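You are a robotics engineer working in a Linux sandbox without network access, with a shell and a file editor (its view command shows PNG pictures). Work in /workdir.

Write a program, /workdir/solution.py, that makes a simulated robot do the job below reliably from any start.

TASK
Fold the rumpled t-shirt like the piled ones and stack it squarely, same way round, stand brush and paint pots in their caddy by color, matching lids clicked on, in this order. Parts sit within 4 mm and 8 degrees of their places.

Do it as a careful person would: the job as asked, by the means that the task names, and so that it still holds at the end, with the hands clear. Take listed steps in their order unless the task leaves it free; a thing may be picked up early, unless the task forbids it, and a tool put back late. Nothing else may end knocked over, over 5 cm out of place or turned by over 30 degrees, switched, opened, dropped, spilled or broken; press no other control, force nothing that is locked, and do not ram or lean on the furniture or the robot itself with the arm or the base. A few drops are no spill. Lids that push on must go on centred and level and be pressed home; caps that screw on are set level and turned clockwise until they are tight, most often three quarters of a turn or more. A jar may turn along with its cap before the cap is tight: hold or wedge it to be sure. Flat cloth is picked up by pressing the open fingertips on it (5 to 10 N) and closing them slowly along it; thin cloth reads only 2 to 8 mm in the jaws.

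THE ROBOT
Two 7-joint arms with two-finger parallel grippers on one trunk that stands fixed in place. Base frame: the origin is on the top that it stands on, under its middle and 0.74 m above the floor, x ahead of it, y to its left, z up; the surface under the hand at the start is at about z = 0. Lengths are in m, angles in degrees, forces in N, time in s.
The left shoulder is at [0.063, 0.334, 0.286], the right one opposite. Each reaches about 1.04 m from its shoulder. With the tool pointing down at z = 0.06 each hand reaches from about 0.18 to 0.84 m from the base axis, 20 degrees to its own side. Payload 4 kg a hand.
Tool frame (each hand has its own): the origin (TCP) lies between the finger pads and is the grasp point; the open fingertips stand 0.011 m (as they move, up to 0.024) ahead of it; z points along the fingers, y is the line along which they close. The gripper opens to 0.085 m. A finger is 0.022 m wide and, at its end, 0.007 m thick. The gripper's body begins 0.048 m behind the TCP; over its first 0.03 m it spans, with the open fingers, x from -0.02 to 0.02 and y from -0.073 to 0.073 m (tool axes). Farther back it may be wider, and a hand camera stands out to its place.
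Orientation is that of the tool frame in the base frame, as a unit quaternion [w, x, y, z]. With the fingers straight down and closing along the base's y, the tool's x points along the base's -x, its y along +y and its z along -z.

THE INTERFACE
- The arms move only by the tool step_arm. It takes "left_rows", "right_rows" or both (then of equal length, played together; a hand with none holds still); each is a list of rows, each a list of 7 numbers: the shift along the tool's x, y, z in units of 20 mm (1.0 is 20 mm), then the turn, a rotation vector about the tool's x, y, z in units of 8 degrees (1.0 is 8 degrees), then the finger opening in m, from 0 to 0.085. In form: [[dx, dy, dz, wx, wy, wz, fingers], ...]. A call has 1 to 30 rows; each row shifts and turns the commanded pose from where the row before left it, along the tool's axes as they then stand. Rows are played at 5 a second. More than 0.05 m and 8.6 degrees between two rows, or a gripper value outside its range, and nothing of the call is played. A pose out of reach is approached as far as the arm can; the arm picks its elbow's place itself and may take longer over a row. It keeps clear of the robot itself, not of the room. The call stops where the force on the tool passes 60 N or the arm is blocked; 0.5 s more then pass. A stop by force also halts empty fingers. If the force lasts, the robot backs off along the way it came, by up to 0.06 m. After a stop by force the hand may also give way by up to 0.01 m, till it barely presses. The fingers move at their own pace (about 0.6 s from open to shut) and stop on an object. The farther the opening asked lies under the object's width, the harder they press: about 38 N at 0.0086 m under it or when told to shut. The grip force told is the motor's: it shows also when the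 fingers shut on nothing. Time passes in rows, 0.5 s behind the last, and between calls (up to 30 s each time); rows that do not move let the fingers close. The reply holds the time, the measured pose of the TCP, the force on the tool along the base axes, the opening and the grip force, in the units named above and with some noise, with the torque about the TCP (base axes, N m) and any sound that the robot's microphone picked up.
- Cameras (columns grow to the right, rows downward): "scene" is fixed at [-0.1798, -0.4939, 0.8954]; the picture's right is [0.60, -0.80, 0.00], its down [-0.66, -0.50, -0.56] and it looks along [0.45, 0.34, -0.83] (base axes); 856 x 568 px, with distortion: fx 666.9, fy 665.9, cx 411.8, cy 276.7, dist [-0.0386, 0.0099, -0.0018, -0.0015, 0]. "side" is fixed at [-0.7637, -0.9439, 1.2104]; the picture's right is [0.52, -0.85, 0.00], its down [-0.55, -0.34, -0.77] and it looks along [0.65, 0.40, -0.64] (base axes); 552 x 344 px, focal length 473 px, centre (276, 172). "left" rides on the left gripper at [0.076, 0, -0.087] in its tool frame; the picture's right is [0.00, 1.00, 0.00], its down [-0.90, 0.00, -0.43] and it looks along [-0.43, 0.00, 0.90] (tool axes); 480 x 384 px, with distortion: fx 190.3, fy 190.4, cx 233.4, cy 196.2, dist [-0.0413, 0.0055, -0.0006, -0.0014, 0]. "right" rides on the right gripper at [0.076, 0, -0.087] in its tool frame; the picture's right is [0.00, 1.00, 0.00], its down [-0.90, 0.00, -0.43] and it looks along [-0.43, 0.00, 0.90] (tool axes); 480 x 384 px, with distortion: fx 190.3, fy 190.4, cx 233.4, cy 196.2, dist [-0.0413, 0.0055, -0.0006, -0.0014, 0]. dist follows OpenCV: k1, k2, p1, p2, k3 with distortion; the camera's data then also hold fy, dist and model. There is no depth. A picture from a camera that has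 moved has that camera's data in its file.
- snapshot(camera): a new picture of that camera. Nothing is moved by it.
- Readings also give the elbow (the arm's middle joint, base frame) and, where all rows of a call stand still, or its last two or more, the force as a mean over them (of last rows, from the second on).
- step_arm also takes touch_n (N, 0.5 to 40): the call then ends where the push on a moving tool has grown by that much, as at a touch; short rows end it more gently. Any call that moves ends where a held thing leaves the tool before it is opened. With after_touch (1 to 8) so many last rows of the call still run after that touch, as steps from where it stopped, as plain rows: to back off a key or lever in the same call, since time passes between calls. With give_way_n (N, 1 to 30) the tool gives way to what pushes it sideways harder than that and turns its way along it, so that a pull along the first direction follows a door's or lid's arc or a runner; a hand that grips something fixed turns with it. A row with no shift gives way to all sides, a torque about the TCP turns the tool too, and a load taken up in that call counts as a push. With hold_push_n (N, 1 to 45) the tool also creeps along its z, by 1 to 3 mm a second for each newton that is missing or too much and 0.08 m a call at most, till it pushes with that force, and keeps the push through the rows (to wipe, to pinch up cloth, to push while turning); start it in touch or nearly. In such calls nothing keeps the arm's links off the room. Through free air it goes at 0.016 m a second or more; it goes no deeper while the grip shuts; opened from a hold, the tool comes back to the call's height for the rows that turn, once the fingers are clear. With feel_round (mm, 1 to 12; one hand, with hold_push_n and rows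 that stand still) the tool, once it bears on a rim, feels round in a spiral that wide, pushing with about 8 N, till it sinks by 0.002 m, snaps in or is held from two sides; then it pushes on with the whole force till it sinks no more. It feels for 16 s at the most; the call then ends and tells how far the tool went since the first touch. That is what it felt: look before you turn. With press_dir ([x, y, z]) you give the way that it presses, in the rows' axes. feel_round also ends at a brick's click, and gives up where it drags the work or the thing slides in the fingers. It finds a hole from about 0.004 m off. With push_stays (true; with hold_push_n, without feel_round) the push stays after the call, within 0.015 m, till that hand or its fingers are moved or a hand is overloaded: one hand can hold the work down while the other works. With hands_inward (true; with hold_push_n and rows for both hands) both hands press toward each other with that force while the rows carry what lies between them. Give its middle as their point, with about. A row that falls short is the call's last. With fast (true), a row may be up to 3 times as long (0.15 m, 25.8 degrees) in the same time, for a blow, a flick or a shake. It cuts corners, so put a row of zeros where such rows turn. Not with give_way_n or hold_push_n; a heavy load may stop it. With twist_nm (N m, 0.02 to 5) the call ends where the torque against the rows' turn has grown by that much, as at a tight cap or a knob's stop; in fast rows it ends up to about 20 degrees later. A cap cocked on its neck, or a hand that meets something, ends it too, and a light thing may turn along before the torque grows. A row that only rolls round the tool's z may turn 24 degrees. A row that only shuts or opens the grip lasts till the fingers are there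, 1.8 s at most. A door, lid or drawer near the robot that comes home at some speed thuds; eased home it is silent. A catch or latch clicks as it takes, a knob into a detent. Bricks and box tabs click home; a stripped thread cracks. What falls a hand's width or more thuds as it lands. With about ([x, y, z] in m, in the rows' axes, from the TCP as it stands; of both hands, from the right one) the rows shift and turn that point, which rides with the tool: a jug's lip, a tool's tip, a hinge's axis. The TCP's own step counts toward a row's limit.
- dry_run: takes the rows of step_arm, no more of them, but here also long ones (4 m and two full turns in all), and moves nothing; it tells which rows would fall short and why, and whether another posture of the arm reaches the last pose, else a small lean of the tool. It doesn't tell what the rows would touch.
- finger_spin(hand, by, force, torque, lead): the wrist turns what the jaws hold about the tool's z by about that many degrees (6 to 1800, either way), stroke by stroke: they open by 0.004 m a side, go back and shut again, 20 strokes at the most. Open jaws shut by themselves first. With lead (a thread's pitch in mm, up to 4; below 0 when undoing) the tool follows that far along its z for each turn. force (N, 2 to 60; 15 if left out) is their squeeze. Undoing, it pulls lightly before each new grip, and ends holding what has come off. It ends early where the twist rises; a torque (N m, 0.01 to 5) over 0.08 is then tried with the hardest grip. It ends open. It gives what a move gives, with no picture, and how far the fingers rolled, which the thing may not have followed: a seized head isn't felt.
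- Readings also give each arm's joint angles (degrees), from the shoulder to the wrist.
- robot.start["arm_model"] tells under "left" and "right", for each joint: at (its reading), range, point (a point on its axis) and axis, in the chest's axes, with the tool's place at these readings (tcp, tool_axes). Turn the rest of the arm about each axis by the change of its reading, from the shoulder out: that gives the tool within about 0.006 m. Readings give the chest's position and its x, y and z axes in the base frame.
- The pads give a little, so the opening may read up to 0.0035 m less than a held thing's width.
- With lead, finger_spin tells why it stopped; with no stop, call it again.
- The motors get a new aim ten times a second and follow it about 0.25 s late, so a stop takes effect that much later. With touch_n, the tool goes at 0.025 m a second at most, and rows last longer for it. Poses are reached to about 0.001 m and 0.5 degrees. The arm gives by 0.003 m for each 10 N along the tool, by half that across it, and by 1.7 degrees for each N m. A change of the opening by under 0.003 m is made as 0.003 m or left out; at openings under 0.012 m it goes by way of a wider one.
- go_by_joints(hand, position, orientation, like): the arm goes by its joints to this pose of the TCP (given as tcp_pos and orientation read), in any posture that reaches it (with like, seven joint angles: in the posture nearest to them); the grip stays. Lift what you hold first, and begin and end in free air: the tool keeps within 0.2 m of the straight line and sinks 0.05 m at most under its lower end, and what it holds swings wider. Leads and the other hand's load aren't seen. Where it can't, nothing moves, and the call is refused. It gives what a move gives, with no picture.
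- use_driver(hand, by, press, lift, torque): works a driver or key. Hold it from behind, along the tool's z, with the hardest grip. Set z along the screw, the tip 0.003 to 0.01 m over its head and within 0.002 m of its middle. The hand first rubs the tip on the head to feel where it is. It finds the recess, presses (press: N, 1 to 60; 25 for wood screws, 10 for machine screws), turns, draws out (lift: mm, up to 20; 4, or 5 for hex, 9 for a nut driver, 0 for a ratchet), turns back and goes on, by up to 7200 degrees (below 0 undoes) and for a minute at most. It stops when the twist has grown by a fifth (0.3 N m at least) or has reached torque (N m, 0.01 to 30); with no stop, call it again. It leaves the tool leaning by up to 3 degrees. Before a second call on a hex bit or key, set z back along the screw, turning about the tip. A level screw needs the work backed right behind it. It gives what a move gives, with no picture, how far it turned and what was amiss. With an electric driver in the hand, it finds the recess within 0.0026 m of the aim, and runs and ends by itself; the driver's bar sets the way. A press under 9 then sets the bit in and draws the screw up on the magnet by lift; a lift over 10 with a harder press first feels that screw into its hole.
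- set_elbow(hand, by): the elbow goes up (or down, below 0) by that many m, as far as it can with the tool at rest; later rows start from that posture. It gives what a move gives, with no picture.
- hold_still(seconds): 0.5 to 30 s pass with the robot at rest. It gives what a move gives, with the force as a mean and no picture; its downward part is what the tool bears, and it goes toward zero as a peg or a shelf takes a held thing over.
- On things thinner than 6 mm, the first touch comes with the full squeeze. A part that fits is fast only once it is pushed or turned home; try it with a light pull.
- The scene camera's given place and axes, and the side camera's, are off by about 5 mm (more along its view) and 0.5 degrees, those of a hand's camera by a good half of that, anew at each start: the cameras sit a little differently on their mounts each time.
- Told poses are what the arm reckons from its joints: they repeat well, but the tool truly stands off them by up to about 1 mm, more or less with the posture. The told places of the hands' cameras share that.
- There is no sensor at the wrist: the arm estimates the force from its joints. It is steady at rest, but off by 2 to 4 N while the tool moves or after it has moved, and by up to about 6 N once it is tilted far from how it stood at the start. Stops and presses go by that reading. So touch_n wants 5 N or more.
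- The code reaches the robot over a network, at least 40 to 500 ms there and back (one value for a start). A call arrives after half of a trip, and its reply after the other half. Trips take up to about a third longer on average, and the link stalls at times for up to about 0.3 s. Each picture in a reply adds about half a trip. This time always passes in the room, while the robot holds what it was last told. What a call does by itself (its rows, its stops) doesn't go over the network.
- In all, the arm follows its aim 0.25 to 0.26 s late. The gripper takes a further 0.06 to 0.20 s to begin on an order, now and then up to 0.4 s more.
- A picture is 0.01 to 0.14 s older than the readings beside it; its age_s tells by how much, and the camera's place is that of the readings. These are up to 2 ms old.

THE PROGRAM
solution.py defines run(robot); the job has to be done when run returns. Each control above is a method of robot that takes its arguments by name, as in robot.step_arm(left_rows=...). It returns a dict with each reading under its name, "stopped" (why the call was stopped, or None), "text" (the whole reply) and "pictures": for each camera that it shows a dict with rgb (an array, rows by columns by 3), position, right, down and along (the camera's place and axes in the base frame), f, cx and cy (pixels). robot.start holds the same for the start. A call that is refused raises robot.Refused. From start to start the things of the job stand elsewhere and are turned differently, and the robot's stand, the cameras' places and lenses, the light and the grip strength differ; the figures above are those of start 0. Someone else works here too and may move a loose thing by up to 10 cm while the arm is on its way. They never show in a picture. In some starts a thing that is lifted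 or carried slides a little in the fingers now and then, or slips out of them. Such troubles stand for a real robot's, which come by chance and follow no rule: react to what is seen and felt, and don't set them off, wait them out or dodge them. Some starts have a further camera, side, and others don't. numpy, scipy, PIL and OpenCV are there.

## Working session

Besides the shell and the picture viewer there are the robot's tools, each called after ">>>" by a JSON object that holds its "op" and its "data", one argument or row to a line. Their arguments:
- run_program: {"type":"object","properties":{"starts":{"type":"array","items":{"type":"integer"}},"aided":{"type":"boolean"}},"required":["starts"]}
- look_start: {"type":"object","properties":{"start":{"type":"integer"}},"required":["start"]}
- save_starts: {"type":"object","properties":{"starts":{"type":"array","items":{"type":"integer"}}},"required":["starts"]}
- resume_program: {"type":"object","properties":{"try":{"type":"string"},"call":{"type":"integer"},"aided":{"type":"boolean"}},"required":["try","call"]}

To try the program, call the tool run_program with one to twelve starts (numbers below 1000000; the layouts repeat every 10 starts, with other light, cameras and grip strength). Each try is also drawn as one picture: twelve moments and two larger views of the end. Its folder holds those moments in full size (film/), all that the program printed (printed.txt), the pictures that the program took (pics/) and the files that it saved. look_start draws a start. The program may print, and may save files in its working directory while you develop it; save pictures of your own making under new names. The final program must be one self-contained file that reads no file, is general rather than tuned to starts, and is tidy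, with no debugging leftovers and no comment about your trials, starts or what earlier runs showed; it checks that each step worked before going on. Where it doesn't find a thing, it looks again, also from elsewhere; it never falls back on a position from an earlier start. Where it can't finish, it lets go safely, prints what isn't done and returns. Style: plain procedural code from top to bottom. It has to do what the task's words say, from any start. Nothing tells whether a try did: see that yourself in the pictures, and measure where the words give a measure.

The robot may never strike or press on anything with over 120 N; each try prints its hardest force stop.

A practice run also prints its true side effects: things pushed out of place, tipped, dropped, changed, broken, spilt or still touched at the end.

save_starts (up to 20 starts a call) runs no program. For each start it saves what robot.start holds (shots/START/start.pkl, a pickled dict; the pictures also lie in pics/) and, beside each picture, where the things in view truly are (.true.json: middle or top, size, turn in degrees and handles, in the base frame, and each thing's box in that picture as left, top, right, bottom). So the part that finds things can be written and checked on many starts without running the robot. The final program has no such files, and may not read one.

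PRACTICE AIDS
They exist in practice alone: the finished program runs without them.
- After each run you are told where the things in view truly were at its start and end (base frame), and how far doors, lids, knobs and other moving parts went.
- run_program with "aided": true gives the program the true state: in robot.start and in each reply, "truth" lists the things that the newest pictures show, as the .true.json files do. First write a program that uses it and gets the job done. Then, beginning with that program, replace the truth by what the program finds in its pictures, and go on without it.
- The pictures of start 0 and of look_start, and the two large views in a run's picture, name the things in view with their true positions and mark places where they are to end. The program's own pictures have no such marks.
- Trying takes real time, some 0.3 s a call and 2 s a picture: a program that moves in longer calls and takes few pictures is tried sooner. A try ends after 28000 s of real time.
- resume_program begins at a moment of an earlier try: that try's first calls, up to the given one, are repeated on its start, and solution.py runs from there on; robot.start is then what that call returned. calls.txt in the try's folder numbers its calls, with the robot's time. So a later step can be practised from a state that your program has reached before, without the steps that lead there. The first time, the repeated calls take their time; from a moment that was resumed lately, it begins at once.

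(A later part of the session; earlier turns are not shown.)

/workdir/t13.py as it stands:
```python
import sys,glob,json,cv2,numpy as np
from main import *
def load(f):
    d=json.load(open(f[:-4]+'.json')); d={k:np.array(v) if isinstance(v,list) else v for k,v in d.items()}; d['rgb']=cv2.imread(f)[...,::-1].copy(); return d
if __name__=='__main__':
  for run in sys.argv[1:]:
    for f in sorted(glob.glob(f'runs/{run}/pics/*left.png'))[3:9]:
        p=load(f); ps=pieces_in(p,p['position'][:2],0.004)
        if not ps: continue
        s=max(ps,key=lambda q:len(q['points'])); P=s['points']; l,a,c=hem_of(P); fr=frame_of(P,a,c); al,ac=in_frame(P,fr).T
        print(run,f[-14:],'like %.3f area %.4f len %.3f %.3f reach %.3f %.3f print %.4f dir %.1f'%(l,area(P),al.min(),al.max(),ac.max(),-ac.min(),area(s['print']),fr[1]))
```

>>> {"op": "run_program", "data": {
  "starts": [227,228,229,230,231,232,233,234,235,236,237,238]
}}

```text
start 227: the program ran to its end; ended at 364 s after 198 calls; force stops 0; side effects: none; picture: runs/067_start227/film.png
truly, at the start (base frame, m): purple t-shirt middle [0.069, -0.169, 0.032], its own corners (two of the hem, then the upper outer ends) [[0.023, -0.251, 0.004], [0.091, -0.201, 0.001], [0.172, -0.167, 0.003], [-0.018, -0.134, 0.009]], the middle of its top edge [0.094, -0.082, 0.01], 22% lying open; orange paint pot middle [0.293, -0.506, 0.028], turned -45.0 degrees; black paint pot middle [0.344, -0.556, 0.028], turned -45.0 degrees; green paint pot middle [0.243, -0.455, 0.028], turned -45.0 degrees; stencil brush middle [0.202, -0.598, 0.042], turned -45.0 degrees; orange pot lid middle [0.299, -0.607, 0.012], turned -45.0 degrees; black pot lid middle [0.192, -0.5, 0.012], turned -45.0 degrees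; green pot lid middle [0.245, -0.554, 0.012], turned -45.0 degrees; orange napkin middle [0.666, -0.219, 0.014], its own corners [[0.731, -0.228, 0.001], [0.711, -0.136, 0.004], [0.562, -0.237, 0.001], [0.702, -0.329, 0.001]], 34% lying open; paint board middle [0.286, -0.513, 0.003], turned -45.0 degrees
truly, at the end (base frame, m): purple t-shirt middle [-0.126, 0.122, 0.054], its own corners (two of the hem, then the upper outer ends) [[-0.125, 0.223, 0.048], [-0.035, 0.165, 0.044], [-0.083, 0.13, 0.049], [-0.137, 0.128, 0.058]], the middle of its top edge [-0.06, 0.198, 0.042], 29% lying open; orange paint pot middle [0.309, -0.383, 0.034], turned -46.0 degrees; black paint pot middle [0.348, -0.425, 0.034], turned -46.0 degrees; green paint pot middle [0.388, -0.463, 0.034], turned -45.0 degrees; stencil brush middle [0.422, -0.498, 0.046], turned -45.0 degrees; orange pot lid middle [0.309, -0.383, 0.055], turned -46.0 degrees; black pot lid middle [0.348, -0.425, 0.055], turned -45.0 degrees; green pot lid middle [0.388, -0.463, 0.055], turned -46.0 degrees; paint caddy middle [0.358, -0.442, 0.018], turned -45.0 degrees; paint board middle [0.287, -0.513, 0.003], turned -45.0 degrees; folded purple t-shirt middle [-0.121, 0.128, 0.03], turned -36.0 degrees; folded purple t-shirt middle [-0.124, 0.138, 0.01], turned -39.0 degrees; red tape gun middle [-0.323, 0.428, 0.029], turned 55.0 degrees

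start 228: the program ran to its end; ended at 653 s after 288 calls; force stops 0; side effects: none; picture: runs/067_start228/film.png
truly, at the start (base frame, m): purple t-shirt middle [0.14, -0.099, 0.032], its own corners (two of the hem, then the upper outer ends) [[0.094, -0.18, 0.004], [0.162, -0.13, 0.001], [0.242, -0.096, 0.003], [0.052, -0.063, 0.009]], the middle of its top edge [0.165, -0.012, 0.01], 22% lying open; orange paint pot middle [0.364, -0.435, 0.028], turned -45.0 degrees; black paint pot middle [0.415, -0.486, 0.028], turned -45.0 degrees; green paint pot middle [0.313, -0.384, 0.028], turned -45.0 degrees; stencil brush middle [0.272, -0.527, 0.042], turned -45.0 degrees; orange pot lid middle [0.37, -0.537, 0.012], turned -45.0 degrees; black pot lid middle [0.262, -0.429, 0.012], turned -45.0 degrees; green pot lid middle [0.316, -0.483, 0.012], turned -45.0 degrees; paint caddy middle [0.428, -0.371, 0.018], turned -45.0 degrees; paint board middle [0.357, -0.442, 0.003], turned -45.0 degrees
truly, at the end (base frame, m): purple t-shirt middle [-0.101, 0.174, 0.056], its own corners (two of the hem, then the upper outer ends) [[-0.114, 0.239, 0.046], [-0.04, 0.207, 0.045], [-0.045, 0.195, 0.071], [-0.108, 0.206, 0.057]], the middle of its top edge [-0.021, 0.254, 0.04], 30% lying open; orange paint pot middle [0.379, -0.314, 0.034], turned -44.0 degrees; black paint pot middle [0.419, -0.353, 0.034], turned -42.0 degrees; green paint pot middle [0.458, -0.393, 0.034], turned -44.0 degrees; stencil brush middle [0.492, -0.428, 0.046], turned -46.0 degrees; orange pot lid middle [0.379, -0.314, 0.055], turned -41.0 degrees; black pot lid middle [0.419, -0.353, 0.055], turned -40.0 degrees; green pot lid middle [0.458, -0.393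, 0.055], turned -41.0 degrees; paint caddy middle [0.428, -0.372, 0.018], turned -45.0 degrees; paint board middle [0.357, -0.442, 0.003], turned -45.0 degrees; folded purple t-shirt middle [-0.1, 0.181, 0.03], turned -31.0 degrees; folded purple t-shirt middle [-0.104, 0.191, 0.01], turned -34.0 degrees; red tape gun middle [-0.253, 0.499, 0.029], turned 55.0 degrees

start 229: the program ran to its end; ended at 376 s after 194 calls; force stops 0; side effects: none; picture: runs/067_start229/film.png
truly, at the start (base frame, m): purple t-shirt middle [0.069, -0.169, 0.032], its own corners (two of the hem, then the upper outer ends) [[0.023, -0.251, 0.004], [0.091, -0.201, 0.001], [0.172, -0.167, 0.003], [-0.018, -0.134, 0.009]], the middle of its top edge [0.094, -0.082, 0.01], 22% lying open; orange paint pot middle [0.293, -0.506, 0.028], turned -45.0 degrees; black paint pot middle [0.344, -0.556, 0.028], turned -45.0 degrees; green paint pot middle [0.243, -0.455, 0.028], turned -45.0 degrees; stencil brush middle [0.202, -0.598, 0.042], turned -45.0 degrees; orange pot lid middle [0.299, -0.607, 0.012], turned -45.0 degrees; black pot lid middle [0.192, -0.5, 0.012], turned -45.0 degrees; green pot lid middle [0.245, -0.554, 0.012], turned -45.0 degrees; paint board middle [0.286, -0.513, 0.003], turned -45.0 degrees
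truly, at the end (base frame, m): purple t-shirt middle [-0.115, 0.176, 0.055], its own corners (two of the hem, then the upper outer ends) [[-0.088, 0.281, 0.052], [-0.017, 0.199, 0.052], [-0.053, 0.144, 0.057], [-0.1, 0.193, 0.051]], the middle of its top edge [-0.046, 0.239, 0.05], 27% lying open; orange paint pot middle [0.308, -0.384, 0.034], turned -45.0 degrees; black paint pot middle [0.348, -0.424, 0.034], turned -45.0 degrees; green paint pot middle [0.387, -0.464, 0.034], turned -45.0 degrees; stencil brush middle [0.421, -0.498, 0.046], turned -44.0 degrees; orange pot lid middle [0.308, -0.384, 0.055], turned -45.0 degrees; black pot lid middle [0.348, -0.424, 0.055], turned -45.0 degrees; green pot lid middle [0.387, -0.464, 0.055], turned -45.0 degrees; paint caddy middle [0.357, -0.442, 0.018], turned -45.0 degrees; paint board middle [0.287, -0.513, 0.003], turned -45.0 degrees; folded purple t-shirt middle [-0.097, 0.186, 0.03], turned -47.0 degrees; folded purple t-shirt middle [-0.096, 0.193, 0.01], turned -50.0 degrees; red tape gun middle [-0.323, 0.428, 0.029], turned 55.0 degrees

start 230: the program ran to its end; ended at 1070 s after 402 calls; force stops 0; side effects: none; picture: runs/067_start230/film.png
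truly, at the start (base frame, m): purple t-shirt middle [0.14, -0.099, 0.032], its own corners (two of the hem, then the upper outer ends) [[0.094, -0.18, 0.004], [0.162, -0.13, 0.001], [0.242, -0.096, 0.003], [0.052, -0.063, 0.009]], the middle of its top edge [0.165, -0.012, 0.01], 22% lying open; orange paint pot middle [0.364, -0.435, 0.028], turned -45.0 degrees; black paint pot middle [0.415, -0.486, 0.028], turned -45.0 degrees; green paint pot middle [0.313, -0.384, 0.028], turned -45.0 degrees; stencil brush middle [0.272, -0.527, 0.042], turned -45.0 degrees; orange pot lid middle [0.37, -0.537, 0.012], turned -45.0 degrees; black pot lid middle [0.262, -0.429, 0.012], turned -45.0 degrees; green pot lid middle [0.316, -0.483, 0.012], turned -45.0 degrees; paint board middle [0.357, -0.442, 0.003], turned -45.0 degrees; paint caddy middle [0.428, -0.371, 0.018], turned -45.0 degrees
truly, at the end (base frame, m): purple t-shirt middle [-0.123, 0.17, 0.054], its own corners (two of the hem, then the upper outer ends) [[-0.14, 0.262, 0.046], [-0.057, 0.22, 0.05], [-0.132, 0.215, 0.069], [-0.161, 0.209, 0.054]], the middle of its top edge [-0.077, 0.265, 0.042], 30% lying open; orange paint pot middle [0.379, -0.313, 0.034], turned -42.0 degrees; black paint pot middle [0.419, -0.352, 0.034], turned -43.0 degrees; green paint pot middle [0.459, -0.393, 0.034], turned -42.0 degrees; stencil brush middle [0.492, -0.428, 0.046], turned -45.0 degrees; orange pot lid middle [0.379, -0.313, 0.055], turned -40.0 degrees; black pot lid middle [0.419, -0.352, 0.055], turned -40.0 degrees; green pot lid middle [0.459, -0.393, 0.055], turned -40.0 degrees; paint caddy middle [0.428, -0.371, 0.018], turned -45.0 degrees; paint board middle [0.357, -0.442, 0.003], turned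 -45.0 degrees; folded purple t-shirt middle [-0.109, 0.174, 0.03], turned -25.0 degrees; folded purple t-shirt middle [-0.114, 0.183, 0.01], turned -28.0 degrees; red tape gun middle [-0.253, 0.499, 0.029], turned 55.0 degrees; orange napkin middle [0.736, -0.148, 0.013], its own corners [[0.801, -0.157, 0.001], [0.782, -0.065, 0.004], [0.624, -0.167, 0.001], [0.773, -0.259, 0.001]], 35% lying open

start 231: the program ran to its end; ended at 386 s after 194 calls; force stops 0; side effects: none; picture: runs/067_start231/film.png
truly, at the start (base frame, m): purple t-shirt middle [0.104, -0.134, 0.032], its own corners (two of the hem, then the upper outer ends) [[0.059, -0.216, 0.004], [0.127, -0.165, 0.001], [0.207, -0.132, 0.003], [0.017, -0.099, 0.009]], the middle of its top edge [0.129, -0.047, 0.01], 22% lying open; orange paint pot middle [0.329, -0.47, 0.028], turned -45.0 degrees; black paint pot middle [0.38, -0.521, 0.028], turned -45.0 degrees; green paint pot middle [0.278, -0.419, 0.028], turned -45.0 degrees; stencil brush middle [0.237, -0.562, 0.042], turned -45.0 degrees; orange pot lid middle [0.334, -0.572, 0.012], turned -45.0 degrees; black pot lid middle [0.227, -0.465, 0.012], turned -45.0 degrees; green pot lid middle [0.281, -0.518, 0.012], turned -45.0 degrees; paint board middle [0.322, -0.477, 0.003], turned -45.0 degrees; paint caddy middle [0.392, -0.407, 0.018], turned -45.0 degrees
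truly, at the end (base frame, m): purple t-shirt middle [-0.196, 0.056, 0.056], its own corners (two of the hem, then the upper outer ends) [[-0.179, 0.152, 0.052], [-0.098, 0.062, 0.045], [-0.141, 0.034, 0.061], [-0.194, 0.067, 0.061]], the middle of its top edge [-0.118, 0.119, 0.043], 28% lying open; orange paint pot middle [0.346, -0.348, 0.034], turned -45.0 degrees; black paint pot middle [0.385, -0.388, 0.034], turned -45.0 degrees; green paint pot middle [0.425, -0.428, 0.034], turned -45.0 degrees; stencil brush middle [0.459, -0.463, 0.046], turned -45.0 degrees; orange pot lid middle [0.346, -0.348, 0.055], turned -45.0 degrees; black pot lid middle [0.385, -0.388, 0.055], turned -46.0 degrees; green pot lid middle [0.425, -0.428, 0.055], turned -46.0 degrees; paint caddy middle [0.394, -0.407, 0.018], turned -45.0 degrees; paint board middle [0.322, -0.477, 0.003], turned -45.0 degrees; folded purple t-shirt middle [-0.186, 0.067, 0.03], turned -49.0 degrees; folded purple t-shirt middle [-0.185, 0.074, 0.01], turned -51.0 degrees

start 232: the program ran to its end; ended at 348 s after 196 calls; force stops 0; side effects: none; picture: runs/067_start232/film.png
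truly, at the start (base frame, m): purple t-shirt middle [0.069, -0.169, 0.032], its own corners (two of the hem, then the upper outer ends) [[0.023, -0.251, 0.004], [0.091, -0.201, 0.001], [0.172, -0.167, 0.003], [-0.018, -0.134, 0.009]], the middle of its top edge [0.094, -0.082, 0.01], 22% lying open; orange paint pot middle [0.293, -0.506, 0.028], turned -45.0 degrees; black paint pot middle [0.344, -0.556, 0.028], turned -45.0 degrees; green paint pot middle [0.243, -0.455, 0.028], turned -45.0 degrees; stencil brush middle [0.202, -0.598, 0.042], turned -45.0 degrees; orange pot lid middle [0.299, -0.607, 0.012], turned -45.0 degrees; black pot lid middle [0.192, -0.5, 0.012], turned -45.0 degrees; green pot lid middle [0.245, -0.554, 0.012], turned -45.0 degrees; paint board middle [0.286, -0.513, 0.003], turned -45.0 degrees; paint caddy middle [0.357, -0.442, 0.018], turned -45.0 degrees; orange napkin middle [0.666, -0.219, 0.014], its own corners [[0.731, -0.228, 0.001], [0.711, -0.136, 0.004], [0.562, -0.237, 0.001], [0.702, -0.329, 0.001]], 34% lying open
truly, at the end (base frame, m): purple t-shirt middle [-0.105, 0.209, 0.054], its own corners (two of the hem, then the upper outer ends) [[-0.062, 0.284, 0.044], [-0.011, 0.165, 0.05], [-0.061, 0.211, 0.046], [-0.092, 0.225, 0.052]], the middle of its top edge [-0.007, 0.263, 0.041], 32% lying open; orange paint pot middle [0.309, -0.383, 0.034], turned -45.0 degrees; black paint pot middle [0.349, -0.424, 0.034], turned -45.0 degrees; green paint pot middle [0.387, -0.464, 0.034], turned -45.0 degrees; stencil brush middle [0.423, -0.498, 0.046], turned -45.0 degrees; orange pot lid middle [0.309, -0.383, 0.055], turned -45.0 degrees; black pot lid middle [0.349, -0.424, 0.055], turned -45.0 degrees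; green pot lid middle [0.387, -0.464, 0.055], turned -45.0 degrees; paint caddy middle [0.358, -0.442, 0.018], turned -45.0 degrees; paint board middle [0.287, -0.513, 0.003], turned -45.0 degrees; folded purple t-shirt middle [-0.094, 0.21, 0.03], turned -65.0 degrees; folded purple t-shirt middle [-0.094, 0.214, 0.01], turned -68.0 degrees; red tape gun middle [-0.323, 0.428, 0.029], turned 55.0 degrees

start 233: the program ran to its end; ended at 377 s after 206 calls; force stops 0; side effects: none; picture: runs/067_start233/film.png
truly, at the start (base frame, m): purple t-shirt middle [0.14, -0.169, 0.032], its own corners (two of the hem, then the upper outer ends) [[0.094, -0.251, 0.004], [0.162, -0.201, 0.001], [0.242, -0.167, 0.003], [0.052, -0.134, 0.009]], the middle of its top edge [0.165, -0.082, 0.01], 22% lying open; orange paint pot middle [0.364, -0.506, 0.028], turned -45.0 degrees; black paint pot middle [0.415, -0.556, 0.028], turned -45.0 degrees; green paint pot middle [0.313, -0.455, 0.028], turned -45.0 degrees; stencil brush middle [0.272, -0.598, 0.042], turned -45.0 degrees; orange pot lid middle [0.37, -0.607, 0.012], turned -45.0 degrees; black pot lid middle [0.262, -0.5, 0.012], turned -45.0 degrees; green pot lid middle [0.316, -0.554, 0.012], turned -45.0 degrees; paint caddy middle [0.428, -0.442, 0.018], turned -45.0 degrees; paint board middle [0.357, -0.513, 0.003], turned -45.0 degrees
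truly, at the end (base frame, m): purple t-shirt middle [-0.177, 0.059, 0.056], its own corners (two of the hem, then the upper outer ends) [[-0.15, 0.146, 0.05], [-0.107, 0.081, 0.054], [-0.142, 0.04, 0.056], [-0.19, 0.069, 0.058]], the middle of its top edge [-0.098, 0.126, 0.043], 26% lying open; orange paint pot middle [0.381, -0.383, 0.034], turned -45.0 degrees; black paint pot middle [0.421, -0.423, 0.034], turned -44.0 degrees; green paint pot middle [0.46, -0.463, 0.034], turned -47.0 degrees; stencil brush middle [0.495, -0.498, 0.046], turned -56.0 degrees; orange pot lid middle [0.381, -0.383, 0.055], turned -48.0 degrees; black pot lid middle [0.421, -0.423, 0.055], turned 0.0 degrees; green pot lid middle [0.46, -0.463, 0.055], turned -48.0 degrees; paint caddy middle [0.429, -0.441, 0.018], turned -45.0 degrees; paint board middle [0.357, -0.513, 0.003], turned -45.0 degrees; folded purple t-shirt middle [-0.159, 0.073, 0.03], turned -47.0 degrees; folded purple t-shirt middle [-0.158, 0.08, 0.01], turned -50.0 degrees; red tape gun middle [-0.253, 0.428, 0.029], turned 55.0 degrees

start 234: the program ran to its end; ended at 605 s after 287 calls; force stops 0; side effects: none; picture: runs/067_start234/film.png
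truly, at the start (base frame, m): purple t-shirt middle [0.14, -0.169, 0.032], its own corners (two of the hem, then the upper outer ends) [[0.094, -0.251, 0.004], [0.162, -0.201, 0.001], [0.242, -0.167, 0.003], [0.052, -0.134, 0.009]], the middle of its top edge [0.165, -0.082, 0.01], 22% lying open; orange paint pot middle [0.364, -0.506, 0.028], turned -45.0 degrees; black paint pot middle [0.415, -0.556, 0.028], turned -45.0 degrees; green paint pot middle [0.313, -0.455, 0.028], turned -45.0 degrees; stencil brush middle [0.272, -0.598, 0.042], turned -45.0 degrees; orange pot lid middle [0.37, -0.607, 0.012], turned -45.0 degrees; black pot lid middle [0.262, -0.5, 0.012], turned -45.0 degrees; green pot lid middle [0.316, -0.554, 0.012], turned -45.0 degrees; paint caddy middle [0.428, -0.442, 0.018], turned -45.0 degrees; paint board middle [0.357, -0.513, 0.003], turned -45.0 degrees; orange napkin middle [0.737, -0.219, 0.014], its own corners [[0.801, -0.228, 0.001], [0.782, -0.136, 0.004], [0.633, -0.237, 0.001], [0.773, -0.329, 0.001]], 34% lying open
truly, at the end (base frame, m): purple t-shirt middle [-0.085, 0.18, 0.055], its own corners (two of the hem, then the upper outer ends) [[-0.057, 0.257, 0.042], [0.004, 0.202, 0.046], [-0.032, 0.135, 0.049], [-0.089, 0.219, 0.054]], the middle of its top edge [-0.005, 0.236, 0.042], 27% lying open; orange paint pot middle [0.381, -0.384, 0.034], turned -45.0 degrees; black paint pot middle [0.42, -0.425, 0.034], turned -45.0 degrees; green paint pot middle [0.46, -0.464, 0.034], turned -49.0 degrees; stencil brush middle [0.493, -0.499, 0.046], turned -72.0 degrees; orange pot lid middle [0.381, -0.384, 0.055], turned -47.0 degrees; black pot lid middle [0.42, -0.425, 0.055], turned -47.0 degrees; green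 pot lid middle [0.46, -0.464, 0.055], turned -47.0 degrees; paint caddy middle [0.429, -0.442, 0.018], turned -45.0 degrees; paint board middle [0.358, -0.513, 0.003], turned -45.0 degrees; folded purple t-shirt middle [-0.064, 0.188, 0.03], turned -52.0 degrees; folded purple t-shirt middle [-0.063, 0.194, 0.01], turned -54.0 degrees; red tape gun middle [-0.253, 0.428, 0.029], turned 55.0 degrees

start 235: the program ran to its end; ended at 973 s after 361 calls; force stops 0; side effects: party napkin was pushed out of place; party napkin is still touched; picture: runs/067_start235/film.png
truly, at the start (base frame, m): purple t-shirt middle [0.14, -0.099, 0.032], its own corners (two of the hem, then the upper outer ends) [[0.094, -0.18, 0.004], [0.162, -0.13, 0.001], [0.242, -0.096, 0.003], [0.052, -0.063, 0.009]], the middle of its top edge [0.165, -0.012, 0.01], 22% lying open; orange paint pot middle [0.364, -0.435, 0.028], turned -45.0 degrees; black paint pot middle [0.415, -0.486, 0.028], turned -45.0 degrees; green paint pot middle [0.313, -0.384, 0.028], turned -45.0 degrees; stencil brush middle [0.272, -0.527, 0.042], turned -45.0 degrees; orange pot lid middle [0.37, -0.537, 0.012], turned -45.0 degrees; black pot lid middle [0.262, -0.429, 0.012], turned -45.0 degrees; green pot lid middle [0.316, -0.483, 0.012], turned -45.0 degrees; paint caddy middle [0.428, -0.371, 0.018], turned -45.0 degrees; paint board middle [0.357, -0.442, 0.003], turned -45.0 degrees; orange napkin middle [0.737, -0.148, 0.014], its own corners [[0.801, -0.157, 0.001], [0.782, -0.065, 0.004], [0.633, -0.167, 0.001], [0.773, -0.258, 0.001]], 34% lying open
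truly, at the end (base frame, m): purple t-shirt middle [-0.108, 0.195, 0.055], its own corners (two of the hem, then the upper outer ends) [[-0.059, 0.275, 0.045], [-0.05, 0.175, 0.043], [-0.068, 0.225, 0.061], [-0.088, 0.258, 0.054]], the middle of its top edge [0.0, 0.237, 0.039], 31% lying open; orange paint pot middle [0.382, -0.312, 0.034], turned -45.0 degrees; black paint pot middle [0.422, -0.352, 0.034], turned -45.0 degrees; green paint pot middle [0.461, -0.392, 0.034], turned -44.0 degrees; stencil brush middle [0.496, -0.427, 0.046], turned -46.0 degrees; orange pot lid middle [0.382, -0.312, 0.055], turned -42.0 degrees; black pot lid middle [0.422, -0.352, 0.055], turned -42.0 degrees; green pot lid middle [0.461, -0.392, 0.055], turned -42.0 degrees; paint caddy middle [0.431, -0.371, 0.018], turned -45.0 degrees; paint board middle [0.358, -0.442, 0.003], turned -45.0 degrees; folded purple t-shirt middle [-0.093, 0.192, 0.03], turned -69.0 degrees; folded purple t-shirt middle [-0.092, 0.195, 0.01], turned -72.0 degrees; orange napkin middle [-0.046, 0.109, 0.033], its own corners [[0.027, 0.201, 0.009], [0.051, 0.111, 0.006], [0.017, 0.099, 0.017], [-0.047, 0.129, 0.052]], 32% lying open; red tape gun middle [-0.253, 0.499, 0.029], turned 55.0 degrees

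start 236: the program ran to its end; ended at 366 s after 190 calls; force stops 0; side effects: none; picture: runs/067_start236/film.png
truly, at the start (base frame, m): purple t-shirt middle [0.175, -0.134, 0.032], its own corners (two of the hem, then the upper outer ends) [[0.129, -0.216, 0.004], [0.197, -0.165, 0.001], [0.278, -0.132, 0.003], [0.088, -0.099, 0.009]], the middle of its top edge [0.2, -0.047, 0.01], 22% lying open; orange paint pot middle [0.4, -0.47, 0.028], turned -45.0 degrees; black paint pot middle [0.45, -0.521, 0.028], turned -45.0 degrees; green paint pot middle [0.349, -0.419, 0.028], turned -45.0 degrees; stencil brush middle [0.308, -0.562, 0.042], turned -45.0 degrees; orange pot lid middle [0.405, -0.572, 0.012], turned -45.0 degrees; black pot lid middle [0.298, -0.465, 0.012], turned -45.0 degrees; green pot lid middle [0.351, -0.518, 0.012], turned -45.0 degrees; paint board middle [0.392, -0.477, 0.003], turned -45.0 degrees; paint caddy middle [0.463, -0.407, 0.018], turned -45.0 degrees
truly, at the end (base frame, m): purple t-shirt middle [-0.104, 0.17, 0.054], its own corners (two of the hem, then the upper outer ends) [[-0.094, 0.244, 0.048], [-0.033, 0.197, 0.058], [-0.035, 0.167, 0.049], [-0.104, 0.197, 0.052]], the middle of its top edge [-0.039, 0.259, 0.039], 30% lying open; orange paint pot middle [0.416, -0.349, 0.034], turned -44.0 degrees; black paint pot middle [0.454, -0.39, 0.034], turned -45.0 degrees; green paint pot middle [0.495, -0.429, 0.034], turned -45.0 degrees; stencil brush middle [0.528, -0.464, 0.046], turned -46.0 degrees; orange pot lid middle [0.416, -0.349, 0.055], turned -45.0 degrees; black pot lid middle [0.454, -0.39, 0.055], turned -45.0 degrees; green pot lid middle [0.495, -0.429, 0.055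], turned -45.0 degrees; paint caddy middle [0.464, -0.408, 0.018], turned -45.0 degrees; paint board middle [0.393, -0.477, 0.003], turned -45.0 degrees; folded purple t-shirt middle [-0.097, 0.174, 0.03], turned -37.0 degrees; folded purple t-shirt middle [-0.1, 0.184, 0.01], turned -39.0 degrees; red tape gun middle [-0.217, 0.463, 0.029], turned 55.0 degrees

start 237: the program ran to its end; ended at 388 s after 199 calls; force stops 0; side effects: none; picture: runs/067_start237/film.png
truly, at the start (base frame, m): purple t-shirt middle [0.069, -0.169, 0.032], its own corners (two of the hem, then the upper outer ends) [[0.023, -0.251, 0.004], [0.091, -0.201, 0.001], [0.172, -0.167, 0.003], [-0.018, -0.134, 0.009]], the middle of its top edge [0.094, -0.082, 0.01], 22% lying open; orange paint pot middle [0.293, -0.506, 0.028], turned -45.0 degrees; black paint pot middle [0.344, -0.556, 0.028], turned -45.0 degrees; green paint pot middle [0.243, -0.455, 0.028], turned -45.0 degrees; stencil brush middle [0.202, -0.598, 0.042], turned -45.0 degrees; orange pot lid middle [0.299, -0.607, 0.012], turned -45.0 degrees; black pot lid middle [0.192, -0.5, 0.012], turned -45.0 degrees; green pot lid middle [0.245, -0.554, 0.012], turned -45.0 degrees; orange napkin middle [0.666, -0.219, 0.014], its own corners [[0.731, -0.228, 0.001], [0.711, -0.136, 0.004], [0.562, -0.237, 0.001], [0.702, -0.329, 0.001]], 34% lying open
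truly, at the end (base frame, m): purple t-shirt middle [-0.134, 0.119, 0.055], its own corners (two of the hem, then the upper outer ends) [[-0.126, 0.194, 0.046], [-0.063, 0.151, 0.048], [-0.06, 0.126, 0.054], [-0.134, 0.139, 0.048]], the middle of its top edge [-0.067, 0.205, 0.042], 30% lying open; orange paint pot middle [0.31, -0.383, 0.034], turned -46.0 degrees; black paint pot middle [0.35, -0.423, 0.034], turned -44.0 degrees; green paint pot middle [0.389, -0.463, 0.034], turned -45.0 degrees; stencil brush middle [0.424, -0.498, 0.046], turned -44.0 degrees; orange pot lid middle [0.31, -0.383, 0.055], turned -45.0 degrees; black pot lid middle [0.35, -0.423, 0.055], turned -45.0 degrees; green pot lid middle [0.389, -0.463, 0.055], turned -45.0 degrees; paint caddy middle [0.359, -0.442, 0.018], turned -45.0 degrees; paint board middle [0.287, -0.513, 0.003], turned -45.0 degrees; folded purple t-shirt middle [-0.121, 0.128, 0.03], turned -36.0 degrees; folded purple t-shirt middle [-0.124, 0.138, 0.01], turned -39.0 degrees; red tape gun middle [-0.323, 0.428, 0.029], turned 55.0 degrees

start 238: the program ran to its end; ended at 451 s after 207 calls; force stops 0; side effects: none; picture: runs/067_start238/film.png
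truly, at the start (base frame, m): purple t-shirt middle [0.14, -0.099, 0.032], its own corners (two of the hem, then the upper outer ends) [[0.094, -0.18, 0.004], [0.162, -0.13, 0.001], [0.242, -0.096, 0.003], [0.052, -0.063, 0.009]], the middle of its top edge [0.165, -0.012, 0.01], 22% lying open; orange paint pot middle [0.364, -0.435, 0.028], turned -45.0 degrees; black paint pot middle [0.415, -0.486, 0.028], turned -45.0 degrees; green paint pot middle [0.313, -0.384, 0.028], turned -45.0 degrees; stencil brush middle [0.272, -0.527, 0.042], turned -45.0 degrees; orange pot lid middle [0.37, -0.537, 0.012], turned -45.0 degrees; black pot lid middle [0.262, -0.429, 0.012], turned -45.0 degrees; green pot lid middle [0.316, -0.483, 0.012], turned -45.0 degrees; paint caddy middle [0.428, -0.371, 0.018], turned -45.0 degrees; paint board middle [0.357, -0.442, 0.003], turned -45.0 degrees
truly, at the end (base frame, m): purple t-shirt middle [-0.115, 0.175, 0.053], its own corners (two of the hem, then the upper outer ends) [[-0.109, 0.269, 0.048], [-0.031, 0.222, 0.049], [-0.121, 0.216, 0.063], [-0.157, 0.197, 0.058]], the middle of its top edge [-0.064, 0.266, 0.042], 29% lying open; orange paint pot middle [0.379, -0.312, 0.034], turned -44.0 degrees; black paint pot middle [0.418, -0.352, 0.034], turned -45.0 degrees; green paint pot middle [0.458, -0.392, 0.034], turned -45.0 degrees; stencil brush middle [0.492, -0.427, 0.046], turned -45.0 degrees; orange pot lid middle [0.379, -0.312, 0.055], turned -41.0 degrees; black pot lid middle [0.418, -0.352, 0.055], turned -42.0 degrees; green pot lid middle [0.458, -0.392, 0.055], turned -42.0 degrees; paint caddy middle [0.428, -0.37, 0.018], turned -45.0 degrees; paint board middle [0.357, -0.442, 0.003], turned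 -45.0 degrees; folded purple t-shirt middle [-0.1, 0.181, 0.03], turned -31.0 degrees; folded purple t-shirt middle [-0.104, 0.191, 0.01], turned -34.0 degrees; red tape gun middle [-0.253, 0.499, 0.029], turned 55.0 degrees; orange napkin middle [0.737, -0.148, 0.014], its own corners [[0.801, -0.157, 0.001], [0.782, -0.065, 0.004], [0.633, -0.167, 0.001], [0.773, -0.258, 0.001]], 34% lying open
```

```bash
cd /workdir; timeout 40 python3 review.py v/r.png $(cd runs; ls -d 067_*); timeout 20 python3 - <<'E'
import glob,cv2,numpy as np
fs=sorted(glob.glob('runs/067_start235/pics/*left.png'))
T=[cv2.resize(cv2.imread(f),(240,192)) for f in fs]
T+=[T[0]*0]*(-len(T)%8)
cv2.imwrite('v/z.png',np.vstack([np.hstack(T[i:i+8]) for i in range(0,len(T),8)]))
E
```

```text
067_start227 looks 11 pack [0.193 0.179] stack [-0.101 -0.092] [0.096 0.093] print [-0.047 -0.007] creases 0.00000 right pics 35 
067_start228 looks 23 pack [0.193 0.17 ] stack [-0.1  -0.09] [0.104 0.09 ] print [-0.035 -0.014] creases 0.00002 right pics 35 
067_start229 looks 12 pack [0.194 0.173] stack [-0.104 -0.081] [0.086 0.098] print [-0.061  0.006] creases 0.00003 right pics 33 
067_start230 looks 35 pack [0.192 0.179] stack [-0.1  -0.08] [0.099 0.101] print [-0.043  0.007] creases 0.00000 right pics 33 
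067_start231 looks 12 pack [0.189 0.174] stack [-0.1   -0.089] [0.089 0.091] print [-0.047 -0.005] creases 0.00005 right pics 33 
067_start232 looks 12 pack [0.194 0.171] stack [-0.102 -0.087] [0.103 0.095] print [-0.036  0.007] creases 0.00007 right pics 33 
067_start233 looks 12 pack [0.188 0.168] stack [-0.104 -0.085] [0.086 0.09 ] print [-0.051 -0.007] creases 0.00002 right pics 37 
067_start234 looks 26 pack [0.19  0.163] stack [-0.108 -0.09 ] [0.083 0.083] print [-0.055 -0.007] creases 0.00022 right pics 33 
067_start235 looks 32 pack [0.195 0.164] stack [-0.102 -0.09 ] [0.105 0.094] print [-0.038 -0.002] creases 0.00000 right pics 35 
067_start236 looks 11 pack [0.194 0.177] stack [-0.099 -0.086] [0.102 0.097] print [-0.037 -0.   ] creases 0.00000 right pics 33 
067_start237 looks 11 pack [0.19  0.173] stack [-0.105 -0.081] [0.098 0.097] print [-0.043  0.003] creases 0.00000 right pics 33 
067_start238 looks 12 pack [0.193 0.175] stack [-0.105 -0.089] [0.099 0.102] print [-0.052  0.007] creases 0.00000 right pics 37 
```

View /workdir/v/r.png

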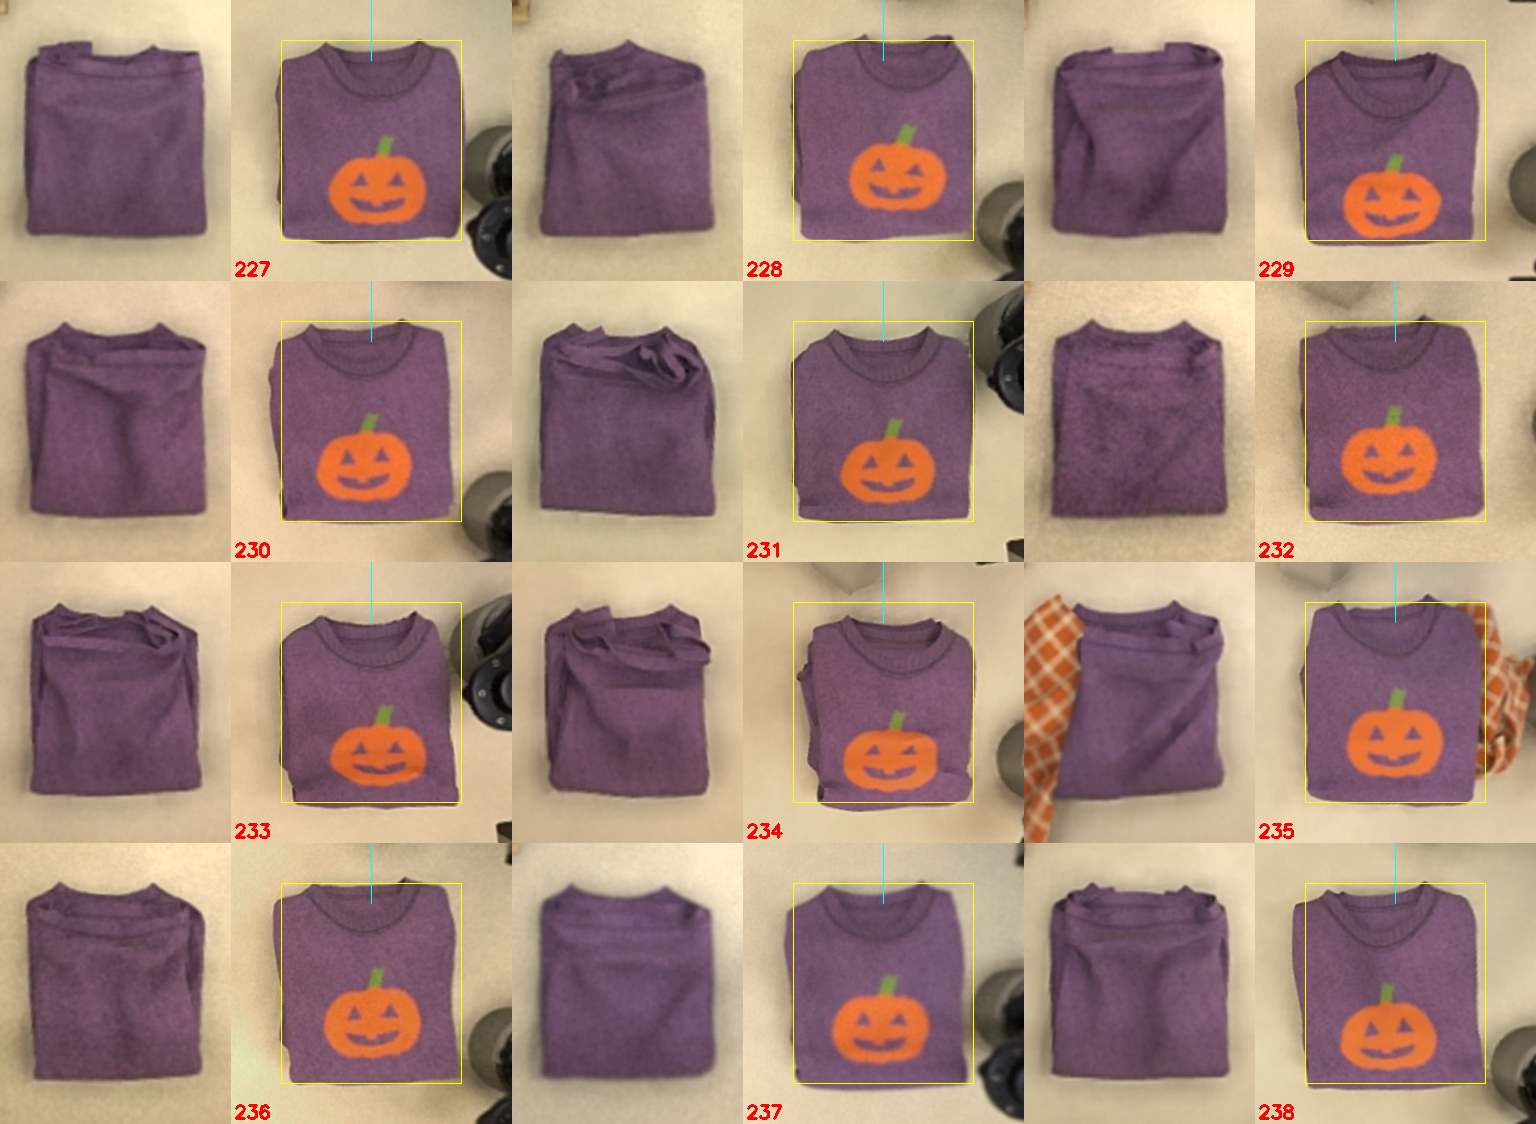

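View /workdir/v/z.png

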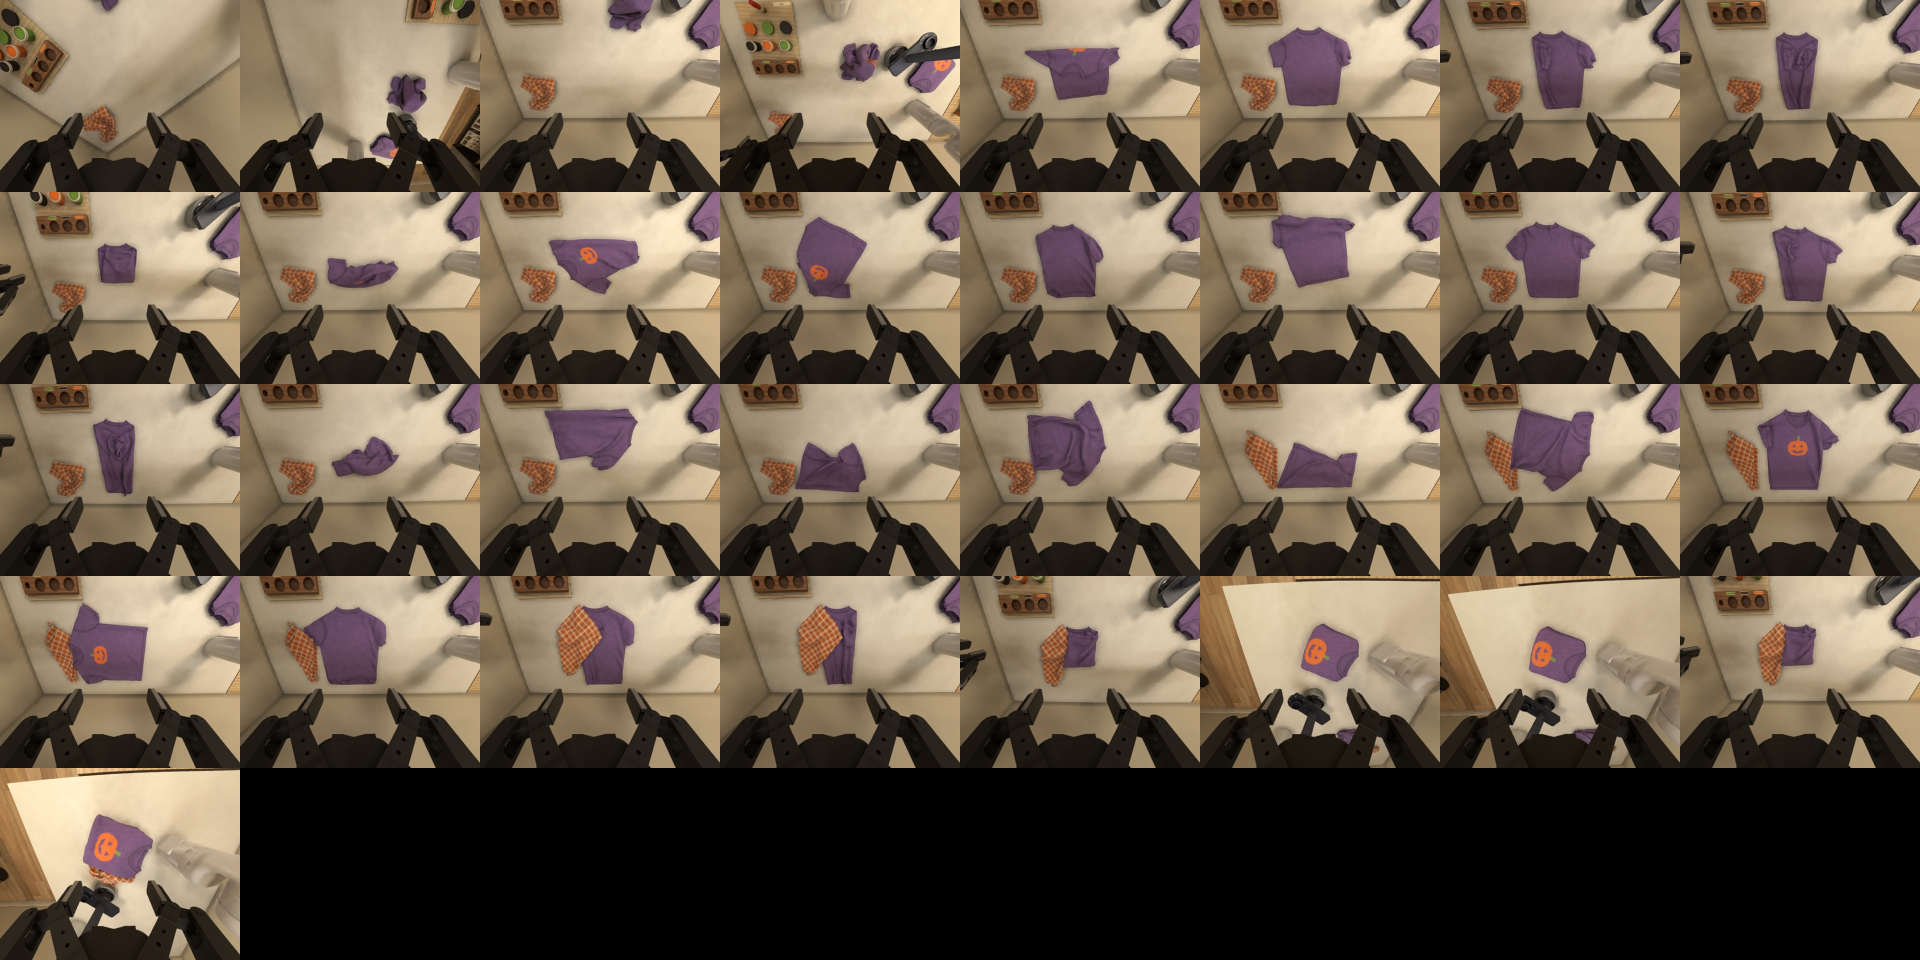

